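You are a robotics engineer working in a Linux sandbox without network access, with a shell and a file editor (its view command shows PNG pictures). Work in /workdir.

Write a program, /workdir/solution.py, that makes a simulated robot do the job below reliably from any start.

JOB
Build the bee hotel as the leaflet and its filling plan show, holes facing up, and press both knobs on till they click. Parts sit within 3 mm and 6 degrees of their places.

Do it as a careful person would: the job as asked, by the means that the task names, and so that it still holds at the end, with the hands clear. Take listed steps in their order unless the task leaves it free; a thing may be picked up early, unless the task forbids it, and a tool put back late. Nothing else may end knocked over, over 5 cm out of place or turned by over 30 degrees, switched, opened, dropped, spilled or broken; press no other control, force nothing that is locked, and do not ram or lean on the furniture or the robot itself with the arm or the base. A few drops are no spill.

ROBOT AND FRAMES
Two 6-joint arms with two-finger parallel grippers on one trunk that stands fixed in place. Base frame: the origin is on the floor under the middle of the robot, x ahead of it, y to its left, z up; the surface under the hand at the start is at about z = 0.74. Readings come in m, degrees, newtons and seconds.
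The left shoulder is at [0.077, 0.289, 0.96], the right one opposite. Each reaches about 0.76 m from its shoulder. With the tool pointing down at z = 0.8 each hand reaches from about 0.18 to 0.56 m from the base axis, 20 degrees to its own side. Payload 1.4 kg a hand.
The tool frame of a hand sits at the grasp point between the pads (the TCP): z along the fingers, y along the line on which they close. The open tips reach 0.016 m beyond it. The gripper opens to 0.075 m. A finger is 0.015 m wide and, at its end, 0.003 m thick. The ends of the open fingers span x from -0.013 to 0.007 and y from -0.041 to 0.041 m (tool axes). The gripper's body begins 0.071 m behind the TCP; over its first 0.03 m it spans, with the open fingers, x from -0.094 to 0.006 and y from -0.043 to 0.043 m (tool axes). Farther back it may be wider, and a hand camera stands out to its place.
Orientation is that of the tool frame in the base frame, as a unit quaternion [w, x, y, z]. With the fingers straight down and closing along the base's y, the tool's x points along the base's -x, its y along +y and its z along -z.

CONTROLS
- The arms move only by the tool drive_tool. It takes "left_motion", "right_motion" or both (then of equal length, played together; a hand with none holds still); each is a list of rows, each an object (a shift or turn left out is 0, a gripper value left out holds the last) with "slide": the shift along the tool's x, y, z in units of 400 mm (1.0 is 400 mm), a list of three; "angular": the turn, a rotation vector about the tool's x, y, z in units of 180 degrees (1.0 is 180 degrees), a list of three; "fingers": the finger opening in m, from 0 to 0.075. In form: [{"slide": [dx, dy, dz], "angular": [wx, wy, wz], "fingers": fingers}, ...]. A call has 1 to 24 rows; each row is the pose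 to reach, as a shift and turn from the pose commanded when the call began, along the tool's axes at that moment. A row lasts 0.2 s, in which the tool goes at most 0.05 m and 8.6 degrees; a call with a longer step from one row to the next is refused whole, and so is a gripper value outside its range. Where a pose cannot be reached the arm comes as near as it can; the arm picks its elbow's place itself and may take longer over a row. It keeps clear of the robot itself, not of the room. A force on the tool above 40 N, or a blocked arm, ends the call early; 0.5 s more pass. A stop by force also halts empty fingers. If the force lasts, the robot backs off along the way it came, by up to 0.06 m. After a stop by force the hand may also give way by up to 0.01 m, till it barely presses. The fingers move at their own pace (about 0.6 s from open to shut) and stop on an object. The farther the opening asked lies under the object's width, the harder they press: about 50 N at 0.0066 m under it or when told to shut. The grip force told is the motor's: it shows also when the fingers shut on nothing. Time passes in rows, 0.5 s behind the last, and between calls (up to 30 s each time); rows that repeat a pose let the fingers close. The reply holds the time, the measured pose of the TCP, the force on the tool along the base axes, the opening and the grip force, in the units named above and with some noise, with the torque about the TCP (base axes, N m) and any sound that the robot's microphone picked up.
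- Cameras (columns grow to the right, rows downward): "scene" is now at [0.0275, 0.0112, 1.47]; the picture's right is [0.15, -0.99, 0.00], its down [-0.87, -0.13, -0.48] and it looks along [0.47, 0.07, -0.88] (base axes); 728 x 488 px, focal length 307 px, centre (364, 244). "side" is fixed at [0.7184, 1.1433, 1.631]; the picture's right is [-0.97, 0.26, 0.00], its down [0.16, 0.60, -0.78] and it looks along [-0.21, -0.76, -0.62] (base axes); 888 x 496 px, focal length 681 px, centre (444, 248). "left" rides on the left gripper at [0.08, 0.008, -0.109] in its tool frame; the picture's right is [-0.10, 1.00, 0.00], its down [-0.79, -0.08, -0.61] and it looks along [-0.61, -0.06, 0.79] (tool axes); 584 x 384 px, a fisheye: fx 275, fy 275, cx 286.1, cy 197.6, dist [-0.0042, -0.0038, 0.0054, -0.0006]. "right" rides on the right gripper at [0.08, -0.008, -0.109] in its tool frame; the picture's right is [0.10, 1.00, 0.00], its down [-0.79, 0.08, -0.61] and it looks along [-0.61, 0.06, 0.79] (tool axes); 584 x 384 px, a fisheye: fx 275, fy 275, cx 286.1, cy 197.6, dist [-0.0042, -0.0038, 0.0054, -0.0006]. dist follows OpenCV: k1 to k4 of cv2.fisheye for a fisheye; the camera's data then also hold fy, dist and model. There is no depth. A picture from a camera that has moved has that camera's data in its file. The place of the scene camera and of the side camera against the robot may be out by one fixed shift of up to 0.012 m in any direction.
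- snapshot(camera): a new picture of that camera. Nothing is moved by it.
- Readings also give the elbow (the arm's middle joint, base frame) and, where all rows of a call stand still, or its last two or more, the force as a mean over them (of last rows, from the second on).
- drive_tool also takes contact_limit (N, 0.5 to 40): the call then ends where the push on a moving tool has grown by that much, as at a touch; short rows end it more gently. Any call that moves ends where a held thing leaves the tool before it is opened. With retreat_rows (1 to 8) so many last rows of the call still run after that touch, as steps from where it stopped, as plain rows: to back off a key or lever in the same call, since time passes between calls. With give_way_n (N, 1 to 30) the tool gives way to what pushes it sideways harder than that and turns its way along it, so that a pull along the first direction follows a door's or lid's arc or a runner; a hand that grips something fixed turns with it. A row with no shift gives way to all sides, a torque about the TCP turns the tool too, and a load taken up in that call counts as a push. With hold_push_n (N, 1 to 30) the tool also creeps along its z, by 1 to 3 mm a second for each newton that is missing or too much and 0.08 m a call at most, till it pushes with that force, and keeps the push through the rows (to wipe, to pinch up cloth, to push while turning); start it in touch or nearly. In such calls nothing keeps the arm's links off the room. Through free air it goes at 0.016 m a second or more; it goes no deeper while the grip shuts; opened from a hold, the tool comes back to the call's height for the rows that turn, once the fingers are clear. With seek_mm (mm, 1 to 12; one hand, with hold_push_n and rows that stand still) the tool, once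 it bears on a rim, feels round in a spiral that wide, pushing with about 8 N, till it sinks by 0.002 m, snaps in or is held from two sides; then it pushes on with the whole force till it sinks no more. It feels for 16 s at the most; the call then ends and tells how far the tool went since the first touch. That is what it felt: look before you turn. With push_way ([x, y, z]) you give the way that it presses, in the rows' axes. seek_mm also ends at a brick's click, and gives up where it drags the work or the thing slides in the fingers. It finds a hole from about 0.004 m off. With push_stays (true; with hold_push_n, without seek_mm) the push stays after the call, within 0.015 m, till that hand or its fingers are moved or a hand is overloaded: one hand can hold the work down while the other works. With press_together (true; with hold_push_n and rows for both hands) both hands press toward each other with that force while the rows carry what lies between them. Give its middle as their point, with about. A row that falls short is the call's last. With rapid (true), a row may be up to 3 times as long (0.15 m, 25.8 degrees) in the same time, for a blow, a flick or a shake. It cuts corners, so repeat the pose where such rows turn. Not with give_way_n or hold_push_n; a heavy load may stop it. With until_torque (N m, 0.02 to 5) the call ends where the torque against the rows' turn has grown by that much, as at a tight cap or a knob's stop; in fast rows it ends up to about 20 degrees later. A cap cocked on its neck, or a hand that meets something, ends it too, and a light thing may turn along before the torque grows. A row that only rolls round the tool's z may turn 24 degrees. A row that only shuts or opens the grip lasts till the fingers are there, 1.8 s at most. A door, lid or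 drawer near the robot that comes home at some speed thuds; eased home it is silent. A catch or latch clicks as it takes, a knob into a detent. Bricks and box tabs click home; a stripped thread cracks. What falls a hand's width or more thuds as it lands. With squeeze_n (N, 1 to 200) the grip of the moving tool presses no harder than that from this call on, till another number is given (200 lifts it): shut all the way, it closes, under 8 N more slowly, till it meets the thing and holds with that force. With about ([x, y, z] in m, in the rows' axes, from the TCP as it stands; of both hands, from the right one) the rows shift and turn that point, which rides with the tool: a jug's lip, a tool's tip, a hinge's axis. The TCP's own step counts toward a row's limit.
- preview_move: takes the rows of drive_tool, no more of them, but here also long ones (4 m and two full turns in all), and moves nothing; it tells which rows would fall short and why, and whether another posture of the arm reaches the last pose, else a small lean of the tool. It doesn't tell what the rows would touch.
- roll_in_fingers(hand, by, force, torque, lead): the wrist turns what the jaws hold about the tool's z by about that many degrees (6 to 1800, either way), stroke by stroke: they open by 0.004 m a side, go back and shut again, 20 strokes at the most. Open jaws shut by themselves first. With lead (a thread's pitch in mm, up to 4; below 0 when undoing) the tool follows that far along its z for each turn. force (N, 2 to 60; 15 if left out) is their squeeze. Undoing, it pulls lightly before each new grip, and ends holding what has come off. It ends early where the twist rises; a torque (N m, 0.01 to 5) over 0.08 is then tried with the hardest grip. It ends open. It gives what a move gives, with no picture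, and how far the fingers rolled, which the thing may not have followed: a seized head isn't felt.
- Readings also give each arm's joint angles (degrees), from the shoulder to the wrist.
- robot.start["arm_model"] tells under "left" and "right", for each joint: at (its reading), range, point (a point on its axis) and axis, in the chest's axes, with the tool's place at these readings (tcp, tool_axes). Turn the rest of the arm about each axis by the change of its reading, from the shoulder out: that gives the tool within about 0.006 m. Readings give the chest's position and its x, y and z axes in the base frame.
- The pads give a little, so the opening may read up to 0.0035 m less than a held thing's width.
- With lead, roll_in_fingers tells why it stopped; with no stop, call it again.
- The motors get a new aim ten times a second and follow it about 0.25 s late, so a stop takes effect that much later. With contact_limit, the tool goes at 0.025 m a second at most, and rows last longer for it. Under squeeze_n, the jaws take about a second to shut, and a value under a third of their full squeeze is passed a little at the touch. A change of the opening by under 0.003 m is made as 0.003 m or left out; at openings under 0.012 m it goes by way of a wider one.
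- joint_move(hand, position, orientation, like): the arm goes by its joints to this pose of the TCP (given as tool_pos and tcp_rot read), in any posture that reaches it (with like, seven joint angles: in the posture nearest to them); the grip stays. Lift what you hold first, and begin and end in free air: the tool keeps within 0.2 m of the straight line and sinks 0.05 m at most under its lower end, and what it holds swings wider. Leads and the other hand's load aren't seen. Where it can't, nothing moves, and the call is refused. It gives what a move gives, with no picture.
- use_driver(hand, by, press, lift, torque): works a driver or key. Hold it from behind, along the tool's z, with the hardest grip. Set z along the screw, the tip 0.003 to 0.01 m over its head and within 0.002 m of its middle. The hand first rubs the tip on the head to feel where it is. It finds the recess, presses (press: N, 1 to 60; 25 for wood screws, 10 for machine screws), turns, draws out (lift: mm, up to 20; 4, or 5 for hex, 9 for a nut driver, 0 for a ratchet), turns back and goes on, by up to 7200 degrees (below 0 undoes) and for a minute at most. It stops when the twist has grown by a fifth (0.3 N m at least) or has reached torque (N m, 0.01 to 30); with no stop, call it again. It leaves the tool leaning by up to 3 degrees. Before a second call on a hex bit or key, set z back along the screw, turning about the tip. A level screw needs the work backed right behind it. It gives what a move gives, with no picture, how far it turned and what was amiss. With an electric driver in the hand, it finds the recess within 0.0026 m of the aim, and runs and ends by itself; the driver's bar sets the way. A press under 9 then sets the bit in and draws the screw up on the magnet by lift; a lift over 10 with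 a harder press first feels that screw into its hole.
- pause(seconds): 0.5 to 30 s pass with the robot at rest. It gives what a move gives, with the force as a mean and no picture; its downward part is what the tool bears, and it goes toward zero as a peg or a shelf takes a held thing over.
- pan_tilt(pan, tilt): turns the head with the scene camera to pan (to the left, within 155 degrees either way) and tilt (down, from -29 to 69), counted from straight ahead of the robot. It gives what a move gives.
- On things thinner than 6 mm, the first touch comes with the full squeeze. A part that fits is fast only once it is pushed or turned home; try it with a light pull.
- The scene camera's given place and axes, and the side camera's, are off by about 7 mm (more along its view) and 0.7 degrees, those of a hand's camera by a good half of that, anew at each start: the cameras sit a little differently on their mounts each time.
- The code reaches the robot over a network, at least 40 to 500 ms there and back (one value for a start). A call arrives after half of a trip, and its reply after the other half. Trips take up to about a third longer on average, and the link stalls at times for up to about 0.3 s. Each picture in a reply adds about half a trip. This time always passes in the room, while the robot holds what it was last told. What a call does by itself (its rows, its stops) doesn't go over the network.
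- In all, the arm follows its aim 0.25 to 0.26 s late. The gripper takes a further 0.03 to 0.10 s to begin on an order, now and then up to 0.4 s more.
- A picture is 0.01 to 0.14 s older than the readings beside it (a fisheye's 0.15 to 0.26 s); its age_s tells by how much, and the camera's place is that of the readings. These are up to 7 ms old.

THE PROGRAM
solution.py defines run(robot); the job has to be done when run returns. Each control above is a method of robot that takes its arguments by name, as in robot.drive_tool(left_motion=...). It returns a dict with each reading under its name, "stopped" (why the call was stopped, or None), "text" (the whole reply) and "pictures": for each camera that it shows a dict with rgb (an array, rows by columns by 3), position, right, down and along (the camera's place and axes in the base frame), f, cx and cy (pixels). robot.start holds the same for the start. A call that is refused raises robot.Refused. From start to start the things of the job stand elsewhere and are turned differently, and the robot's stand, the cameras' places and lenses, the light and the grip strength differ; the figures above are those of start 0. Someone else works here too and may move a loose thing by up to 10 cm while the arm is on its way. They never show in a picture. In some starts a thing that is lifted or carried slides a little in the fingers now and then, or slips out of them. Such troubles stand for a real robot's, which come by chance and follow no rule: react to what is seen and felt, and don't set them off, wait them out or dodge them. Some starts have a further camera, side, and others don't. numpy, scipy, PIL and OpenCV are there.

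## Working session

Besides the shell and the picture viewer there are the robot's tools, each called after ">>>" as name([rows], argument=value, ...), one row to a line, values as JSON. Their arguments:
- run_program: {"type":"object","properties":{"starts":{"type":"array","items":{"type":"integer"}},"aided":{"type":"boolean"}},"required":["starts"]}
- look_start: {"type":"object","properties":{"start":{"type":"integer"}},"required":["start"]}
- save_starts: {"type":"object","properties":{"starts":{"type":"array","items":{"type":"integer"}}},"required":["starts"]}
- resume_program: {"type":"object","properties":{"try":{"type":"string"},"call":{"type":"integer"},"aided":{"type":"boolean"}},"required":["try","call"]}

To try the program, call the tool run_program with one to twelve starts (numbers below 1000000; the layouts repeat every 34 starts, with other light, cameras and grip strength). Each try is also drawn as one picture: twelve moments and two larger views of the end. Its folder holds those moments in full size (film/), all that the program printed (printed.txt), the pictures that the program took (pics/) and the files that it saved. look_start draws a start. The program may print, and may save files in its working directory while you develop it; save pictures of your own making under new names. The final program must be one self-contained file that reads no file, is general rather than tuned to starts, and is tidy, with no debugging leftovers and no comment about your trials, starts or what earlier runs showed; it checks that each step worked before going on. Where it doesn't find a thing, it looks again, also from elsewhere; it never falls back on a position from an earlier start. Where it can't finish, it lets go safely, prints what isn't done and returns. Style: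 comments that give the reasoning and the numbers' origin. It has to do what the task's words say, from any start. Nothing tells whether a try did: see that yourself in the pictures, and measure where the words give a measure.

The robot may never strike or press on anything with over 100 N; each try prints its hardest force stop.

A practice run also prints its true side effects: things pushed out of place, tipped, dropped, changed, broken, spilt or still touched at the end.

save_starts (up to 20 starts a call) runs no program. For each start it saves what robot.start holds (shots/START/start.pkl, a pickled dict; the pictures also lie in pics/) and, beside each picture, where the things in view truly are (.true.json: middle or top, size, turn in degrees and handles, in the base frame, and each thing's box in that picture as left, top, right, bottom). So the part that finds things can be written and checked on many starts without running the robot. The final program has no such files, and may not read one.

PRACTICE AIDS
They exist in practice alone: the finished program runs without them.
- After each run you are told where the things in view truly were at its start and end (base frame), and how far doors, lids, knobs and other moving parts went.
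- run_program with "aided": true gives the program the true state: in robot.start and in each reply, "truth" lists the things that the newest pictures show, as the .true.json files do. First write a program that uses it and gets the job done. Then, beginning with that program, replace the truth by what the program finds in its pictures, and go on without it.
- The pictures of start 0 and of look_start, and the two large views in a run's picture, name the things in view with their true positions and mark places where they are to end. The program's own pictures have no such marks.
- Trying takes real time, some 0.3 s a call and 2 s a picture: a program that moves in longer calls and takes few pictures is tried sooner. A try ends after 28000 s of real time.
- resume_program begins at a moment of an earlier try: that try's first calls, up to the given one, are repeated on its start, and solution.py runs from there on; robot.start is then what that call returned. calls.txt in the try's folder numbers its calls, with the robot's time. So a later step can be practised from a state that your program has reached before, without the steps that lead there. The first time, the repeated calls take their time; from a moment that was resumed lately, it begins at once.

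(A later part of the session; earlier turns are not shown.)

```bash
cd /workdir && ls -la . src dev runs && wc -l src/* && cat src/00_head.py src/10_geometry.py src/20_kin.py
```

```text
.:
total 80
drwxr-xr-x  9 agent agent  4096 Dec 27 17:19 .
drwxr-xr-x 22 root  root   4096 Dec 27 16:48 ..
drwxr-xr-x  2 agent agent  4096 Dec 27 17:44 dev
drwxr-xr-x  2 agent agent  4096 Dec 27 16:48 pics
drwxr-xr-x 28 agent agent  4096 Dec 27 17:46 runs
drwxr-xr-x 36 agent agent  4096 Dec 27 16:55 shots
-rw-r--r--  1 agent agent 37777 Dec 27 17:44 solution.py
drwxr-xr-x  2 agent agent  4096 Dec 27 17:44 src
drwxr-xr-x  3 agent agent  4096 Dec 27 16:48 start0
drwxr-xr-x  2 agent agent  4096 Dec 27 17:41 tmp

dev:
total 68
drwxr-xr-x 2 agent agent 4096 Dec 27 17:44 .
drwxr-xr-x 9 agent agent 4096 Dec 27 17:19 ..
-rw-r--r-- 1 agent agent 2357 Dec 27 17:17 all0.py
-rw-r--r-- 1 agent agent 2725 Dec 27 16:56 base0.py
-rw-r--r-- 1 agent agent 1405 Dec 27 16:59 cam0.py
-rw-r--r-- 1 agent agent 2999 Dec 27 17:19 collect.py
-rw-r--r-- 1 agent agent 1285 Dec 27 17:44 collect2.py
-rw-r--r-- 1 agent agent 7794 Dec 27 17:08 fit0.py
-rw-r--r-- 1 agent agent 1308 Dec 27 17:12 house0.py
-rw-r--r-- 1 agent agent 1377 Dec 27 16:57 kin0.py
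-rw-r--r-- 1 agent agent 4178 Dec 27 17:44 lib.py
-rwxr-xr-x 1 agent agent  195 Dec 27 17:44 mk.sh
-rw-r--r-- 1 agent agent 1070 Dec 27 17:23 mont.py
-rw-r--r-- 1 agent agent  960 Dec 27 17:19 rec.py
-rw-r--r-- 1 agent agent  836 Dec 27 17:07 zoom.py

runs:
total 112
drwxr-xr-x 28 agent agent 4096 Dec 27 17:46 .
drwxr-xr-x  9 agent agent 4096 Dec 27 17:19 ..
drwxr-xr-x  3 agent agent 4096 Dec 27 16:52 002_start1
drwxr-xr-x  4 agent agent 4096 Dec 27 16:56 004_start16
drwxr-xr-x  4 agent agent 4096 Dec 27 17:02 005_start16
drwxr-xr-x  4 agent agent 4096 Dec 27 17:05 006_start16
drwxr-xr-x  4 agent agent 4096 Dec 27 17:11 007_start16
drwxr-xr-x  4 agent agent 4096 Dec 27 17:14 008_start16
drwxr-xr-x  4 agent agent 4096 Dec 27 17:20 009_start2
drwxr-xr-x  4 agent agent 4096 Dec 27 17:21 009_start22
drwxr-xr-x  4 agent agent 4096 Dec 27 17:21 009_start23
drwxr-xr-x  4 agent agent 4096 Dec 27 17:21 009_start25
drwxr-xr-x  4 agent agent 4096 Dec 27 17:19 009_start26
drwxr-xr-x  4 agent agent 4096 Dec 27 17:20 009_start3
drwxr-xr-x  4 agent agent 4096 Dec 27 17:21 009_start5
drwxr-xr-x  4 agent agent 4096 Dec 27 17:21 009_start9
drwxr-xr-x  4 agent agent 4096 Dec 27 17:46 010_start34
drwxr-xr-x  4 agent agent 4096 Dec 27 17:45 010_start35
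drwxr-xr-x  4 agent agent 4096 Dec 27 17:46 010_start36
drwxr-xr-x  4 agent agent 4096 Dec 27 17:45 010_start37
drwxr-xr-x  4 agent agent 4096 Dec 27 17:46 010_start38
drwxr-xr-x  4 agent agent 4096 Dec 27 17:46 010_start39
drwxr-xr-x  4 agent agent 4096 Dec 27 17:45 010_start40
drwxr-xr-x  4 agent agent 4096 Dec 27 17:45 010_start41
drwxr-xr-x  4 agent agent 4096 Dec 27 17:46 010_start42
drwxr-xr-x  4 agent agent 4096 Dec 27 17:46 010_start43
drwxr-xr-x  4 agent agent 4096 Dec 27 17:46 010_start44
drwxr-xr-x  4 agent agent 4096 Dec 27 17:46 010_start45

src:
total 56
drwxr-xr-x 2 agent agent 4096 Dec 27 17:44 .
drwxr-xr-x 9 agent agent 4096 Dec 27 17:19 ..
-rw-r--r-- 1 agent agent  173 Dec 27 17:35 00_head.py
-rw-r--r-- 1 agent agent 2296 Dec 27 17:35 10_geometry.py
-rw-r--r-- 1 agent agent 3370 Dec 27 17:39 20_kin.py
-rw-r--r-- 1 agent agent 6035 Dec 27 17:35 30_shape.py
-rw-r--r-- 1 agent agent 8137 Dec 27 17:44 40_view.py
-rw-r--r-- 1 agent agent 5824 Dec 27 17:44 50_things.py
-rw-r--r-- 1 agent agent 4065 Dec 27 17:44 60_map.py
-rw-r--r-- 1 agent agent 5632 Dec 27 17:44 70_arm.py
   11 src/00_head.py
   75 src/10_geometry.py
   69 src/20_kin.py
  120 src/30_shape.py
  145 src/40_view.py
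  100 src/50_things.py
   90 src/60_map.py
  102 src/70_arm.py
  712 total
"""Builds the bee hotel."""

import cv2
import numpy as np
from scipy.spatial import ConvexHull
from scipy.spatial.transform import Rotation

DEG = np.pi / 180
MM = 0.001


# ---------------------------------------------------------------------------------------------
# Rigid motions.  A pose is a 4 x 4 matrix; a small motion is (shift, rotation vector).
# ---------------------------------------------------------------------------------------------

def unit(v):
    v = np.asarray(v, float)
    return v / (np.linalg.norm(v, axis=-1, keepdims=True) + 1e-12)


def turn(axis, angle):
    """Rotation matrices about axis 0, 1 or 2, for one angle or an array of them."""
    c, s = np.cos(angle), np.sin(angle)
    i, j = (axis + 1) % 3, (axis + 2) % 3
    R = np.zeros(np.shape(angle) + (3, 3))
    R[..., axis, axis] = 1
    R[..., i, i], R[..., j, j], R[..., i, j], R[..., j, i] = c, c, -s, s
    return R


def pose(p=(0, 0, 0), R=np.eye(3)):
    p, R = np.asarray(p, float), np.asarray(R, float)
    T = np.zeros(np.broadcast_shapes(p.shape[:-1], R.shape[:-2]) + (4, 4))
    T[..., :3, :3], T[..., :3, 3], T[..., 3, 3] = R, p, 1
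    return T


def inv(T):
    R = np.swapaxes(T[..., :3, :3], -1, -2)
    return pose(-(R @ T[..., :3, 3:])[..., 0], R)


def put(T, points):
    return np.asarray(points) @ np.swapaxes(T[..., :3, :3], -1, -2) + (
        T[..., None, :3, 3] if T.ndim > 2 else T[:3, 3])


def motion(d):
    return pose(d[..., :3], Rotation.from_rotvec(d[..., 3:]).as_matrix())


def motion_of(T):
    return np.r_[T[:3, 3], Rotation.from_matrix(T[:3, :3]).as_rotvec()]


def blend(A, B, t):
    """The pose a fraction t of the straight way from A to B."""
    w = Rotation.from_matrix(B[:3, :3] @ A[:3, :3].T).as_rotvec()
    return pose(A[:3, 3] + t * (B[:3, 3] - A[:3, 3]), Rotation.from_rotvec(t * w).as_matrix() @ A[:3, :3])


def adjoint(T):
    """Carries a small motion along T's own axes over into the outer frame."""
    A = np.zeros((6, 6))
    A[:3, :3] = A[3:, 3:] = T[:3, :3]
    A[:3, 3:] = np.cross(T[:3, 3], T[:3, :3].T).T
    return A


def spread(shifts, turns):
    """The covariance for these deviations, in millimetres and degrees."""
    return np.diag(np.r_[np.broadcast_to(shifts, 3) * MM, np.broadcast_to(turns, 3) * DEG] ** 2)


def yaw_of(T):
    return np.arctan2(T[1, 0], T[0, 0])


def wrap(angle, period=2 * np.pi):
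    return (angle + period / 2) % period - period / 2


def shifted(T, v):
    return pose(v) @ T


# ---------------------------------------------------------------------------------------------
# Kinematics.  Lengths and ranges are those of robot.start["arm_model"], turned to the posture
# "upper arm up, forearm ahead, fingers down", from which the six angles q are counted here:
# base yaw, three parallel pitches, a sideways swing of the wrist and the hand's roll.
# ---------------------------------------------------------------------------------------------

SIDE = {"left": 1, "right": -1}
DOWN = np.diag([-1.0, 1.0, -1.0])               # the tool's axes with the fingers straight down
SHOULDER_OUT, UPPER_ARM, WRIST_DROP = 0.02, 0.264, 0.074
FOREARM = np.array([0.245, 0.0, 0.06])
WRIST_TO_TCP = np.array([-0.044, 0.0, -0.1663])
# The elbow is straight at -76 degrees; it is kept 12 degrees short of that.  The other ranges
# keep 4 degrees in hand for the lead that friction asks for.
Q_LOW = np.array([-140, -60, -64, -170, -80, -114]) * DEG
Q_HIGH = np.array([140, 110, 75, -5, 80, 114]) * DEG


def arm_base(hand):
    return np.array([0.06, 0.3 * SIDE[hand], 0.96])


def forward(hand, q):
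    pitch = np.cumsum(q[..., 1:4], axis=-1)
    reach = (turn(1, pitch[..., 0])[..., 2] * UPPER_ARM + turn(1, pitch[..., 1]) @ FOREARM
             - turn(1, pitch[..., 2])[..., 2] * WRIST_DROP + [SHOULDER_OUT, 0, 0])
    yaw = turn(2, q[..., 0])
    R = yaw @ turn(1, pitch[..., 2]) @ turn(0, q[..., 4]) @ turn(2, q[..., 5])
    return pose(arm_base(hand) + (yaw @ reach[..., None])[..., 0] + R @ WRIST_TO_TCP, R @ DOWN)


def inverse(hand, T):
    """Angles (elbow up) for tool poses T.  A pose too far off comes out with a straight elbow."""
    R = T[..., :3, :3] @ DOWN
    wrist = T[..., :3, 3] - R @ WRIST_TO_TCP - arm_base(hand)
    yaw = np.arctan2(wrist[..., 1], wrist[..., 0])
    M = turn(2, -yaw) @ R
    pitch = np.arctan2(M[..., 0, 2], M[..., 2, 2])
    out = np.hypot(wrist[..., 0], wrist[..., 1]) - SHOULDER_OUT + WRIST_DROP * np.sin(pitch)
    up = wrist[..., 2] + WRIST_DROP * np.cos(pitch)
    fore = np.linalg.norm(FOREARM)
    bend = np.arccos(np.clip((out ** 2 + up ** 2 - UPPER_ARM ** 2 - fore ** 2) / (2 * UPPER_ARM * fore), -1, 1))
    shoulder = np.arctan2(out, up) - np.arctan2(fore * np.sin(bend), UPPER_ARM + fore * np.cos(bend))
    elbow = bend - np.arctan2(FOREARM[0], FOREARM[2])
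    return np.stack([yaw, shoulder, elbow, pitch - shoulder - elbow,
                     -np.arcsin(np.clip(M[..., 1, 2], -1, 1)), np.arctan2(M[..., 1, 0], M[..., 1, 1])], -1)


def slack(q):
    """How far the angles are from the nearest end of their ranges; below 0 is out of reach."""
    return np.minimum(q - Q_LOW, Q_HIGH - q).min(-1)


def tool_turned(yaw, pitch):
    """Fingers down, turned by yaw, then swung forward (away from the hand's camera) by pitch."""
    return turn(2, yaw) @ turn(1, -np.asarray(pitch)) @ DOWN


def joint_motions(hand, q):
    """The small motion of the hand, in the base frame, for a turn of each joint (as columns)."""
    steps = forward(hand, q + 1e-6 * np.eye(6)) @ inv(forward(hand, q))
    return np.vstack([steps[:, :3, 3].T, steps[:, 2, 1], steps[:, 0, 2], steps[:, 1, 0]]) / 1e-6


def levers(hand, q, point):
    """How a point that rides with the hand shifts for a turn of each joint (as columns)."""
    motions = joint_motions(hand, q)
    return motions[:3] + np.cross(motions[3:].T, point).T
```

```bash
cd /workdir && cat src/30_shape.py src/40_view.py
```

```text
# ---------------------------------------------------------------------------------------------
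# Shapes.  One description serves to find a thing by its edges, to tell what it hides, and to
# keep the hands off it.  Shapes are written in millimetres and kept in metres.
# ---------------------------------------------------------------------------------------------

UP = np.array([0.0, 0.0, 1.0])
EDGE_STEP = 4 * MM                              # five to eight pixels in a hand's picture


class Solid:
    """A convex body.  Where two solids of the same stuff meet flush, no edge shows."""

    def __init__(self, corners, stuff, sharp=True):
        self.corners, self.stuff = np.asarray(corners, float) * MM, stuff
        hull = ConvexHull(self.corners)
        self.planes = np.unique(hull.equations.round(7), axis=0)
        self.edges = []
        for i in range(len(hull.simplices) if sharp else 0):
            for k, j in enumerate(hull.neighbors[i]):
                normals = hull.equations[[i, j], :3]
                if i < j and normals[0] @ normals[1] < 0.99:
                    self.edges.append(line(*self.corners[np.delete(hull.simplices[i], k)] / MM, *normals))


def prism(outline, z0, z1, stuff, sharp=True):
    return Solid([(x, y, z) for x, y in outline for z in (z0, z1)], stuff, sharp)


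def box(x0, x1, y0, y1, z0, z1, stuff, sharp=True):
    return prism([(x0, y0), (x1, y0), (x1, y1), (x0, y1)], z0, z1, stuff, sharp)


def around(count):
    angle = np.arange(count) * 2 * np.pi / count
    return np.c_[np.cos(angle), np.sin(angle), 0 * angle]


def cylinder(radius, z0, z1, stuff, at=(0, 0)):
    return prism(around(12)[:, :2] * radius + at, z0, z1, stuff, sharp=False)


def line(a, b, normal=UP, other=None):
    """Samples of an edge: (point, direction, the normals of the two faces that meet there)."""
    a, b = np.asarray(a, float) * MM, np.asarray(b, float) * MM
    count = max(1, round(np.linalg.norm(b - a) / EDGE_STEP + 0.01))
    points = a + (b - a) * ((np.arange(count) + 0.5) / count)[:, None]
    return np.stack(np.broadcast_arrays(points, unit(b - a), normal, normal if other is None else other), 1)


def ring(radius, z, at=(0, 0), face=1, rim=False):
    """Samples of a level circle on a top (face 1), a side (0) or a bottom (-1), or on its rim."""
    out = around(max(8, 4 * round(radius / 2.3)))
    normal = UP * face if face else out
    return np.stack(np.broadcast_arrays((out * radius + [*at, z]) * MM, np.cross(UP, out),
                                        normal, out if rim else normal), 1)


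def stack_planes(groups):
    most = max(len(planes) for planes in groups)
    return np.array([np.pad(planes, ((0, most - len(planes)), (0, 0)), "edge") for planes in groups])


def distances(planes, points):
    """How far each point lies outside each solid, by its farthest plane; below 0 is inside."""
    flat = points @ planes[..., :3].reshape(-1, 3).T + planes[..., 3].ravel()
    return flat.reshape(points.shape[:-1] + planes.shape[:2]).max(-1)


def hidden(planes, eye, points, margin):
    """Which points are hidden from the eye by the solids, grown by the margin."""
    start = planes[..., :3] @ eye + planes[..., 3] - margin
    rate = ((points - eye) @ planes[..., :3].reshape(-1, 3).T).reshape((len(points),) + start.shape)
    crossing = -start / np.where(rate == 0, 1e-12, rate)
    enter, leave = np.where(rate < 0, crossing, 0).max(2), np.where(rate < 0, 1, crossing).min(2)
    return (np.maximum(enter, 0) < np.minimum(leave, 1)).any(1)


class Shape:
    """Solids, marks drawn on them, and turned parts given as (centre, profile of radius and z)."""

    def __init__(self, solids, marks=(), turned=()):
        self.solids, self.turned = solids, turned
        self.planes = stack_planes([solid.planes for solid in solids])
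        self.corners = np.vstack([solid.corners for solid in solids])
        stuffs = np.array([solid.stuff for solid in solids] + [""])
        edges = list(marks)
        for solid in solids:
            for samples in solid.edges:
                # What fills the three other quarters round an edge tells whether it shows.
                point, _, a, b = np.swapaxes(samples, 0, 1)
                inside = distances(self.planes, point + 0.4 * MM * np.array([a - b, b - a, a + b])) < 0
                one, two, across = stuffs[np.where(inside.any(2), inside.argmax(2), -1)]
                free = (across == "") & (one != solid.stuff) & (two != solid.stuff)
                joint = (across != "") & (across != solid.stuff) & ((one == "") | (two == ""))
                edges.append(samples[free | joint])
        self.edges = np.concatenate(edges) if edges else np.zeros((0, 4, 3))

    def outline(self, eye):
        """Points and directions of the edges and contours that show from the eye."""
        point, along, a, b = np.swapaxes(self.edges, 0, 1)
        faces = ((a * (eye - point)).sum(1) > 0) | ((b * (eye - point)).sum(1) > 0)
        points, directions = [point[faces]], [along[faces]]
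        for at, profile in self.turned:
            at, profile = np.asarray(at) * MM, np.asarray(profile) * MM
            radius, z = ((profile[1:] + profile[:-1]) / 2).T
            narrowing = -np.divide(*np.diff(profile, axis=0).T)
            dx, dy = eye[:2] - at
            graze = (radius + narrowing * (z - eye[2])) / np.hypot(dx, dy)
            for side in (1, -1):
                angle = np.arctan2(dy, dx) + side * np.arccos(np.clip(graze, -1, 1))
                out = np.c_[np.cos(angle), np.sin(angle)]
                contour = np.c_[at + out * radius[:, None], z]
                points.append(contour[abs(graze) < 1])
                directions.append(unit(np.cross(np.c_[out, narrowing], contour - eye))[abs(graze) < 1])
        points, directions = np.vstack(points), np.vstack(directions)
        shows = np.linalg.norm(np.cross(directions, unit(points - eye)), axis=1) > 0.2
        shows &= ~hidden(self.planes, eye, points, -0.3 * MM)
        return points[shows], directions[shows]


# ---------------------------------------------------------------------------------------------
# Pictures, and the fitting of a shape's edges to them.  Poses are in the camera's frame here
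# (x to the picture's right, y down it, z ahead); their doubts are along the shape's own axes.
# ---------------------------------------------------------------------------------------------

def camera_pose(picture):
    u, _, v = np.linalg.svd(np.array([picture["right"], picture["down"], picture["along"]], float).T)
    return pose(picture["position"], u @ v)


class View:
    def __init__(self, picture):
        self.focal = np.float32([picture["f"], picture.get("fy", picture["f"])])
        self.centre = np.float32([picture["cx"], picture["cy"]])
        self.fisheye = np.float32([1, *picture["dist"]])[::-1] if picture.get("model") == "fisheye" else None
        self.image = cv2.GaussianBlur(np.asarray(picture["rgb"], np.float32), (0, 0), 0.7)
        self.usable = np.zeros(self.image.shape[:2], bool)
        self.usable[4:-4, 4:-4] = True
        if self.fisheye is not None:            # its picture ends in black 290 pixels from the centre
            rows, columns = np.indices(self.usable.shape)
            self.usable &= np.hypot(columns - self.centre[0], rows - self.centre[1]) < 280
        self.fields = {}

    def project(self, points):
        if self.fisheye is None:
            return points[..., :2] / np.maximum(points[..., 2:], 1e-6) * self.focal + self.centre
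        off = np.hypot(points[..., 0], points[..., 1]) + 1e-12
        angle = np.arctan2(off, points[..., 2])
        angle = angle * np.polyval(self.fisheye, np.minimum(angle * angle, 2))
        return points[..., :2] * (angle / off)[..., None] * self.focal + self.centre

    def index(self, pixels):
        rows, columns = self.usable.shape
        return (np.clip(pixels[..., 1] + 0.5, 0, rows - 1).astype(int),
                np.clip(pixels[..., 0] + 0.5, 0, columns - 1).astype(int))

    def linearised(self, T, points, directions):
        """Pixels of edge points, the edges' normals, and how the pixels follow a small motion."""
        pixels = self.project(put(T, points))
        rate = np.stack([self.project(put(T, points + step)) - pixels for step in 1e-5 * np.eye(3)], -1) / 1e-5
        along = unit((rate @ directions[..., None])[..., 0])
        return pixels, along @ [[0, 1], [-1, 0]], np.concatenate([rate, np.cross(points[:, None], rate)], 2)

    def nearest_edges(self, pixels, normals, scatter):
        """Across each sample: how far off the likeliest edge lies, and its contrast."""
        across = np.arange(-2 * scatter - 3, 2 * scatter + 3.1, 0.5)
        along = normals @ [[0, 1], [-1, 0]]
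        strip = (pixels[:, None, None] + normals[:, None, None] * across[:, None]
                 + along[:, None, None] * np.arange(-2, 3)[:, None, None]).astype(np.float32)
        colours = cv2.remap(self.image, strip.reshape(len(pixels), -1, 2), None, cv2.INTER_LINEAR)
        colours = colours.reshape(strip.shape[:3] + (3,)).mean(1)
        contrast = np.linalg.norm(colours[:, 2:] - colours[:, :-2], axis=2)
        before, here, after, across = contrast[:, :-2], contrast[:, 1:-1], contrast[:, 2:], across[2:-2]
        appeal = ((here > before) & (here >= after)) * here / (here + 12) * np.exp(-(across / scatter) ** 2 / 4.5)
        best = np.arange(len(pixels)), appeal.argmax(1)
        bend = np.minimum(before - 2 * here + after, -1e-6)[best]
        offset = across[best[1]] + np.clip(0.25 * (before - after)[best] / bend, -0.25, 0.25)
        return offset, here[best] * (appeal[best] > 0)

    def edge_field(self, blur):
        """For eight directions, how much more edge there is near each pixel than around it."""
        if not self.fields:
            image = cv2.GaussianBlur(self.image, (0, 0), 0.8)
            gx, gy = cv2.Sobel(image, cv2.CV_32F, 1, 0) / 8, cv2.Sobel(image, cv2.CV_32F, 0, 1) / 8
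            xx, xy, yy = (gx * gx).sum(2), (gx * gy).sum(2), (gy * gy).sum(2)
            strength, angle = np.sqrt(xx + yy), np.arctan2(2 * xy, xx - yy) / 2
            self.fields[0] = [strength / (strength + 5) * np.cos(angle - np.float32(k * np.pi / 8)) ** 8
                              for k in range(8)]
        if blur not in self.fields:
            self.fields[blur] = self.usable * np.array([
                cv2.GaussianBlur(field, (0, 0), blur) - cv2.blur(field, (6 * blur + 13,) * 2)
                for field in self.fields[0]])
        return self.fields[blur]

    def showing(self, shape, T, screens):
        """The outline of a shape at T that lies in the picture and behind none of the screens."""
        points, directions = shape.outline(inv(T)[:3, 3])
        shows = self.usable[self.index(self.project(put(T, points)))]
        for screen, place, margin in screens:
            back = inv(place)
            shows[shows] = ~hidden(screen.planes, back[:3, 3], put(back @ T, points[shows]), margin)
        return points[shows], directions[shows]


FEWEST_SAMPLES = 12


def search(view, shape, T, doubt, screens):
    """The pose near T (doubt is its covariance) at which the outline lies best on edges."""
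    points, directions = view.showing(shape, T, screens)
    if len(points) < FEWEST_SAMPLES:
        return T
    every = 1 + len(points) // 250
    points = points[::every]
    _, normals, rate = view.linearised(T, points, directions[::every])
    way = np.round(np.arctan2(normals[:, 1], normals[:, 0]) / (np.pi / 8)).astype(int) % 8
    root = np.linalg.cholesky(doubt)
    sway = (rate @ root).reshape(-1, 6)
    size, axes = np.linalg.eigh(sway.T @ sway / len(points))
    size, root = np.sqrt(np.maximum(size, 1e-9)), root @ axes      # pixels for each deviation
    if size.max() < 1.5:
        return T
    random = np.random.default_rng(0)
    tries = random.normal(size=(3000, 6)) * np.where(size > 3, 1.2, 0.3)
    for blur in (5, 3, 2, 1)[0 if size.max() > 8 else 1:]:
        rows, columns = view.index(view.project(put(T @ motion(tries @ root.T), points).astype(np.float32)))
        score = view.edge_field(blur)[way, rows, columns].mean(1) * (1 - 0.01 * (tries ** 2).sum(1))
        best = tries[np.argsort(-score)[:25]]
        steps = random.normal(size=(1000, 6)) * np.minimum(0.6, 0.45 * blur / size)
        tries = np.vstack([best, np.repeat(best, 40, 0) + steps])
    return T @ motion(root @ best[0])


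class Fit:
    """A shape's pose in a picture, by robust least squares on its edges and on what was expected.

    weight and pull are the normal equations of the edges alone, about the pose found; match is
    the share of the outline that lies on an edge.
    """

    def __init__(self, view, shape, expected, doubt, screens=()):
        self.pose = search(view, shape, expected, doubt, screens)
        self.weight, self.pull, self.match, self.samples = np.zeros((6, 6)), np.zeros(6), 0.0, 0
        trust = np.linalg.inv(doubt)
        for scatter in (3, 2, 1.5, 1, 1):
            points, directions = view.showing(shape, self.pose, screens)
            self.samples = len(points)
            if self.samples < FEWEST_SAMPLES:
                self.match = 0.0
                return
            self.pixels, normals, rate = view.linearised(self.pose, points, directions)
            rate = (normals[:, None] @ rate)[:, 0]
            offset, contrast = view.nearest_edges(self.pixels, normals, scatter)
            back, step = motion_of(inv(self.pose) @ expected), np.zeros(6)
            for _ in range(4):
                # Faint edges (the grain is worth about 3 levels) and far ones count for little.
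                share = contrast ** 2 / (contrast ** 2 + 36) / (1 + (2 * (offset - rate @ step) / scatter) ** 2) ** 2
                self.weight = rate.T @ (rate * share[:, None])
                step = np.linalg.solve(self.weight + trust, rate.T @ (share * offset) + trust @ back)
            self.pose, offset = self.pose @ motion(step), offset - rate @ step
            self.pull = rate.T @ (share * offset)
            self.on_edge = (abs(offset) < 1) & (contrast > 4)
            self.match = self.on_edge.mean()
```

```bash
cd /workdir && cat src/50_things.py src/60_map.py src/70_arm.py
```

```text
# ---------------------------------------------------------------------------------------------
# The kit, measured from pictures of it.  Each thing's origin is in the middle of its underside.
# The house's x points to its roof; a board's or the guard's x runs along it.
# ---------------------------------------------------------------------------------------------

TABLE = 0.74
FLOOR, RIM, POST_TOP, PEG_TOP = 8 * MM, 68 * MM, 104.5 * MM, 128.7 * MM      # above the table
CELL_PITCH, PEG_OUT = 58 * MM, 106 * MM


def house_shape():
    solids = [box(-95, 95, -95, 95, 0, 8, "wood"), box(-95, -81, -95, 95, 0, 68, "wood"),
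              box(81, 95, -95, 95, 0, 68, "wood"), prism([(95, -95), (150.5, 0), (95, 95)], 0, 64.5, "gable")]
    dome = np.linspace(0.1, 1.5, 8)
    peg = [(4, z) for z in np.linspace(105, 126, 6)] + list(zip(2 + 2 * np.cos(dome), 126.7 + 2 * np.sin(dome)))
    for s in (1, -1):
        # A side wall is its outer skin and the three lands between the grooves.
        solids += [box(-95, 95, s * 86.7, s * 95, 0, 68, "wood"), box(-11, 11, s * 95, s * 117, 0, 104.5, "wood")]
        solids += [box(a, b, s * 81, s * 95, 0, 68, "wood") for a, b in ((-95, -35.8), (-22.2, 22.2), (35.8, 95))]
        solids += [prism([(151, -s), (83.4, s * 108.5), (90.2, s * 112.7), (157.8, s * 3.2)], 0, 75.7, "roof"),
                   cylinder(4, 104.5, 128.7, "peg", (0, s * 106))]
    slot = [(107, -2.8, 64.5), (136.7, -2.8, 64.5), (136.7, 2.8, 64.5), (107, 2.8, 64.5)]
    return Shape(solids, [line(slot[i - 1], slot[i]) for i in range(4)], [((0, s * 106), peg) for s in (1, -1)])


def board_shape(half, back, notched, stuff):
    """A divider: its unbroken back lies at the height back, its notches open at the height notched."""
    return Shape([box(-half, half, -6, 6, back, 30, stuff)]
                 + [box(a, b, -6, 6, 30, notched, stuff) for a, b in ((-half, -36.2), (-21.8, 21.8), (36.2, half))])


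RACK_SLOTS = np.array([-64.5, -21.5, 21.5, 64.5])                           # long, long, short, short


def rack_shape():
    ends = np.r_[-85, (RACK_SLOTS[:, None] + [-7.4, 7.4]).ravel(), 85]
    return Shape([box(-55, 55, -85, 85, 0, 6, "rack")]
                 + [box(s * 42, s * 56, a, b, 6, 23, "rack") for s in (1, -1) for a, b in ends.reshape(-1, 2)])


def square_filling(holes):
    return Shape([box(-22, 22, -22, 22, 0.5, 85, "filling")], [ring(r, 85, at) for r, at in holes])


def round_filling(radius, marks):
    return Shape([cylinder(21, 0, 85, "filling")], marks, [((0, 0), [(radius, z) for z in np.linspace(0, 85, 20)])])


def knob_shape():
    dome = np.linspace(0, np.pi / 2, 24)
    profile = [(12.1, z) for z in np.linspace(0, 11, 5)] + list(zip(1.6 + 10.6 * np.cos(dome), 13 + 10 * np.sin(dome)))
    return Shape([cylinder(10, 0, 18, "knob")], [ring(12, 0, face=-1, rim=True)], [((0, 0), profile)])


def guard_shape():
    return Shape([box(-118, 118, -11, 11, 1.5, 12.7, "guard"), box(-34, 34, -7.1, 7.1, 12.7, 28, "guard")],
                 [ring(4.5, 12.7, (s * 106, 0)) for s in (1, -1) for _ in range(3)])


def card_shape(half):
    """A sheet 297 mm high that leans back by 30 degrees on its stand."""
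    face, corners = (-0.87, 0, 0.5), [(0, -half, 0), (0, half, 0), (148, half, 257), (148, -half, 257)]
    return Shape([Solid(corners + [(150, -half, 0), (150, half, 0)], "card", sharp=False)],
                 [line(corners[i - 1], corners[i], face)[::3] for i in range(4)])


SHAPES = {
    "house": house_shape(), "rack": rack_shape(), "guard": guard_shape(), "knob": knob_shape(),
    "long": board_shape(86, 0, 60, "pale"), "short": board_shape(80, 60, 0, "dark"),
    "block": square_filling([(3.5 if i * j else 2.5, (13 * i, 13 * j)) for i in (-1, 0, 1) for j in (-1, 0, 1)]),
    "clay": square_filling([(4.5, (9.6 * i, 9.6 * j)) for i in (-1, 1) for j in (-1, 1)]),
    "log": round_filling(22.2, [ring(22.2, 0, face=-1, rim=True), ring(19.7, 85), ring(3.5, 85)]),
    "reeds": round_filling(21.6, [ring(20.8, 0, face=-1, rim=True), ring(20.4, 85, rim=True), ring(2.7, 85)]
                           + [ring(21.7, z, face=0) for z in (17.5, 21, 61.8, 65.3)]),
    "leaflet": card_shape(210), "plan": card_shape(110),
}

# The hands' cameras on their mounts, as the task gives them; the true mounts are measured.
MOUNT = {hand: camera_pose({"position": [0.08, 0.008 * s, -0.11], "right": [-0.097 * s, 0.995, 0],
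                            "down": [-0.787, -0.077 * s, -0.612], "along": [-0.609, -0.06 * s, 0.791]})
         for hand, s in SIDE.items()}


def gripper_shape(opening):
    """The gripper in the tool's frame, marked with the outlines its camera sees of the fingers."""
    solids, marks = [box(-100, 8, -48, 48, -130, -57, "hand", sharp=False)], []
    for s in (1, -1):
        def finger(*points):                    # given as x, the distance out from the pad, and z
            return [(x, s * (opening / 2 / MM + out), z) for x, out, z in points]
        solids += [Solid(finger((7, 0, 16), (7, 2.3, 16), (-3, 0, 16), (-3, 2.3, 16), (7, 0, -14), (7, 7.6, -14),
                                (-29, 0, -14), (-29, 7.6, -14)), "hand", sharp=False),
                   Solid(finger((7, 0, -14), (7, 7.6, -14), (-29, 0, -14), (-29, 7.6, -14), (7, 4, -62), (7, 28, -62),
                                (-72, 4, -62), (-72, 22, -62)), "hand", sharp=False)]
        for outline in (finger((7, 2.35, 15), (7, 5.1, 0), (7, 7.6, -14), (7.1, 14.2, -30), (7.1, 20.5, -45)),
                        finger((-4.9, 0, 12), (-18.9, 0.2, -2.5), (-46, 2.1, -32.5)),
                        finger((5.2, 0.6, 16), (5.2, 1, 16), (5.2, 1.3, 16), (5.2, 1.6, 16))):
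            marks += [line(a, b, (1, 0, -1)) for a, b in zip(outline, outline[1:])]
    return Shape(solids), Shape([box(0, 1, 0, 1, -999, -998, "hand", sharp=False)], marks)


# ---------------------------------------------------------------------------------------------
# The map: where the arms, the cameras and the things truly are.  Every picture ties a camera to
# a thing, so one Kalman filter over all of them both finds the things and calibrates the arms.
# ---------------------------------------------------------------------------------------------

# The joints' zeros are off anew at each start: most at the wrist, which gives the task's
# "2 to 6 degrees" at the fingertips.
ZERO_DOUBT = np.array([0.8, 0.8, 0.8, 1.8, 1.8, 1.8]) * DEG


class Map:
    """A tree of poses.  Its roots are the base frame (None) and the two hands."""

    def __init__(self):
        self.parent, self.local, self.slot = {}, {}, {}
        self.cov = np.zeros((0, 0))
        self.angles, self.zero = {}, {}
        for hand in SIDE:
            self.angles[hand], self.zero[hand] = np.zeros(6), np.zeros(6)
            self.allot(hand, np.diag(ZERO_DOUBT ** 2))

    def allot(self, name, doubt):
        if name not in self.slot:
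            self.slot[name] = slice(len(self.cov), len(self.cov) + 6)
            self.cov = np.pad(self.cov, (0, 6))
        slot = self.slot[name]
        self.cov[slot] = self.cov[:, slot] = 0
        self.cov[slot, slot] = doubt

    def add(self, name, parent, T, doubt):
        """Enters a pose in its parent's frame, forgetting whatever was known of it."""
        self.parent[name], self.local[name] = parent, T
        self.allot(name, doubt)

    def loosen(self, name, doubt):
        self.cov[self.slot[name], self.slot[name]] += doubt

    def arm_moved(self, hand, angles):
        """The gears' play takes a new seat whenever a joint stirs, and flex grows with the way."""
        way = abs(angles - self.angles[hand])
        self.loosen(hand, np.diag((0.08 * DEG) ** 2 * (np.minimum(way / (0.5 * DEG), 1) + way / (25 * DEG))))
        self.angles[hand] = angles

    def pose(self, name):
        if name is None:
            return np.eye(4)
        if name in SIDE:
            return forward(name, self.angles[name] + self.zero[name])
        return self.pose(self.parent[name]) @ self.local[name]

    def sway(self, name):
        """How the errors of all entries move this one, in the base frame."""
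        sway = np.zeros((6, len(self.cov)))
        while name is not None and name not in SIDE:
            sway[:, self.slot[name]] = adjoint(self.pose(name))
            name = self.parent[name]
        if name is not None:
            sway[:, self.slot[name]] = joint_motions(name, self.angles[name] + self.zero[name])
        return sway

    def between(self, origin, name):
        """A pose as seen from the origin, and how the errors move it along its own axes."""
        T = self.pose(name)
        return inv(self.pose(origin)) @ T, adjoint(inv(T)) @ (self.sway(name) - self.sway(origin))

    def expect(self, origin, name):
        T, sway = self.between(origin, name)
        return T, sway @ self.cov @ sway.T

    def hang(self, name, parent):
        """Gives an entry a new parent, as when it is gripped or let go, without moving it."""
        T, sway = self.between(parent, name)
        change = np.eye(len(self.cov))
        change[self.slot[name]] = sway
        self.parent[name], self.local[name], self.cov = parent, T, change @ self.cov @ change.T

    def learn(self, origin, name, T, weight, pull=np.zeros(6)):
        """Takes in a measure of a pose, as normal equations (weight, pull) about T."""
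        expected, sway = self.between(origin, name)
        gain = self.cov @ sway.T @ np.linalg.inv(np.eye(6) + weight @ sway @ self.cov @ sway.T)
        step = gain @ (weight @ motion_of(inv(expected) @ T) + pull)
        self.cov = self.cov - gain @ weight @ sway @ self.cov
        self.cov = (self.cov + self.cov.T) / 2
        for entry, slot in self.slot.items():
            if entry in SIDE:
                self.zero[entry] = self.zero[entry] + step[slot]
            else:
                self.local[entry] = self.local[entry] @ motion(step[slot])


# ---------------------------------------------------------------------------------------------
# Driving an arm.  Its joints are springs with friction, so each is told to go as much farther as
# friction and load will hold it back.  Moves are planned in the joints and end slowly, since a
# joint that arrives fast coasts on by a few millimetres.
# ---------------------------------------------------------------------------------------------

STIFFNESS = np.array([80, 80, 80, 10, 10, 10])              # N m per radian, from pressing on the table
FRICTION = np.array([0.28, 0.12, 0.42, 0.52, 0.58, 0.33]) * DEG      # the lag of a sliding joint
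SHOULDER_FRICTION = 2.1 * DEG                               # more for each metre that the hand is out
BACKLASH = np.array([0.14, 0, 0, 0, 0, 0]) * DEG            # gravity keeps the other gears seated
ROW_SHIFT, ROW_TURN = 0.036, 6 * DEG                        # short of a row's limits, to leave room for the lead
FAST, SLOW = 1.0, 0.1                                       # top speeds, in such rows


def paced(length, top):
    """Fractions of a way (its length in full rows) after each row: gentle off, gentler in."""
    count = 2
    while True:
        k = np.minimum(np.arange(count), 20)
        steps = np.minimum(top, np.minimum(0.08 * 1.8 ** k, 0.02 * 1.55 ** k[::-1]))
        if steps.sum() >= length:
            return np.cumsum(steps) / steps.sum()
        count += 1


class Arm:
    def __init__(self, robot, hand, world):
        self.robot, self.hand, self.world = robot, hand, world
        self.motors, self.seat = None, np.zeros(6)
        self.read(robot.start)
        self.aim, self.goal = self.motors, self.angles      # what the robot was told; where that should lead
        self.lean = np.zeros(6)                             # the way each joint last slid, from -1 to 1
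        self.in_step = False                                # whether the aim is known exactly
        self.weight = 0.0
        self.opening = self.width

    def read(self, reply):
        w, x, y, z = reply[self.hand + "_tcp_rot"]
        motors = inverse(self.hand, pose(reply[self.hand + "_tool_pos"], Rotation.from_quat([x, y, z, w]).as_matrix()))
        if self.motors is not None:
            self.seat = np.clip(self.seat + motors - self.motors, -BACKLASH, BACKLASH)
        self.motors, self.angles, self.reply = motors, motors - self.seat, reply
        self.width = reply[self.hand + "_width"]
        self.world.arm_moved(self.hand, self.angles)

    @property
    def tool(self):
        return self.world.pose(self.hand)

    def angles_for(self, T):
        """The readings at which the tool truly is at T, or as near as the joints' ranges allow."""
        return np.clip(inverse(self.hand, T) - self.world.zero[self.hand], Q_LOW, Q_HIGH)

    def lead(self, q, force):
        """How far ahead the joints are aimed: against friction, and to bear the load and exert a force."""
        lever = levers(self.hand, q, forward(self.hand, q)[:3, 3])
        friction = FRICTION + BACKLASH + [0, SHOULDER_FRICTION * abs(lever[2, 1]), 0, 0, 0, 0]
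        return friction * self.lean + (force + UP * self.weight) @ lever / STIFFNESS

    def follow(self, way, top=FAST, opening=None, force=np.zeros(3), touching=False):
        """Goes through the angles in way: from the reading, or, when touching, from the last goal."""
        way = np.vstack([self.goal if touching else self.angles, way])
        tools = forward(self.hand, way)
        turns = Rotation.from_matrix(tools[1:, :3, :3] @ np.swapaxes(tools[:-1, :3, :3], 1, 2)).magnitude()
        shifts = np.linalg.norm(np.diff(tools[:, :3, 3], axis=0), axis=1)
        lengths = np.r_[0, np.cumsum(np.maximum(shifts / ROW_SHIFT, turns / ROW_TURN) + 1e-6)]
        marks = paced(lengths[-1], top) * lengths[-1]
        aims, last = [], way[0]
        for q in np.transpose([np.interp(marks, lengths, joint) for joint in way.T]):
            self.lean = np.clip(self.lean + (q - last) / (0.05 * DEG), -1, 1)
            aims.append(q + self.lead(q, force))
            last = q
        self.goal = last
        return self.send(aims, opening)

    def send(self, aims, opening=None):
        """Plays the aims as rows.  False if the robot stopped or fell short on the way."""
        self.opening = self.opening if opening is None else opening
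        for first in range(0, len(aims), 24):
            some = aims[first:first + 24]
            steps = [motion_of(T) for T in inv(forward(self.hand, self.aim)) @ forward(self.hand, np.array(some))]
            rows = [{"slide": (step[:3] / 0.4).tolist(), "angular": (step[3:] / np.pi).tolist(),
                     "fingers": float(self.opening)} for step in steps]
            self.read(self.robot.drive_tool(**{self.hand + "_motion": rows}))
            self.aim = some[-1]
            if self.reply["stopped"] or "out of reach" in self.reply["text"]:
                self.aim, self.goal, self.lean, self.in_step = self.motors, self.angles, np.zeros(6), False
                return False
        return True

    def synchronise(self):
        """Rows count from the last command, which only a move by the joints sets outright."""
        T = forward(self.hand, self.aim)
        x, y, z, w = Rotation.from_matrix(T[:3, :3]).as_quat().tolist()
        try:
            self.read(self.robot.joint_move(hand=self.hand, position=T[:3, 3].tolist(), orientation=[w, x, y, z],
                                            like=self.reply[self.hand + "_joint angles"]))
            self.in_step = True
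        except self.robot.Refused:
            self.in_step = False
```

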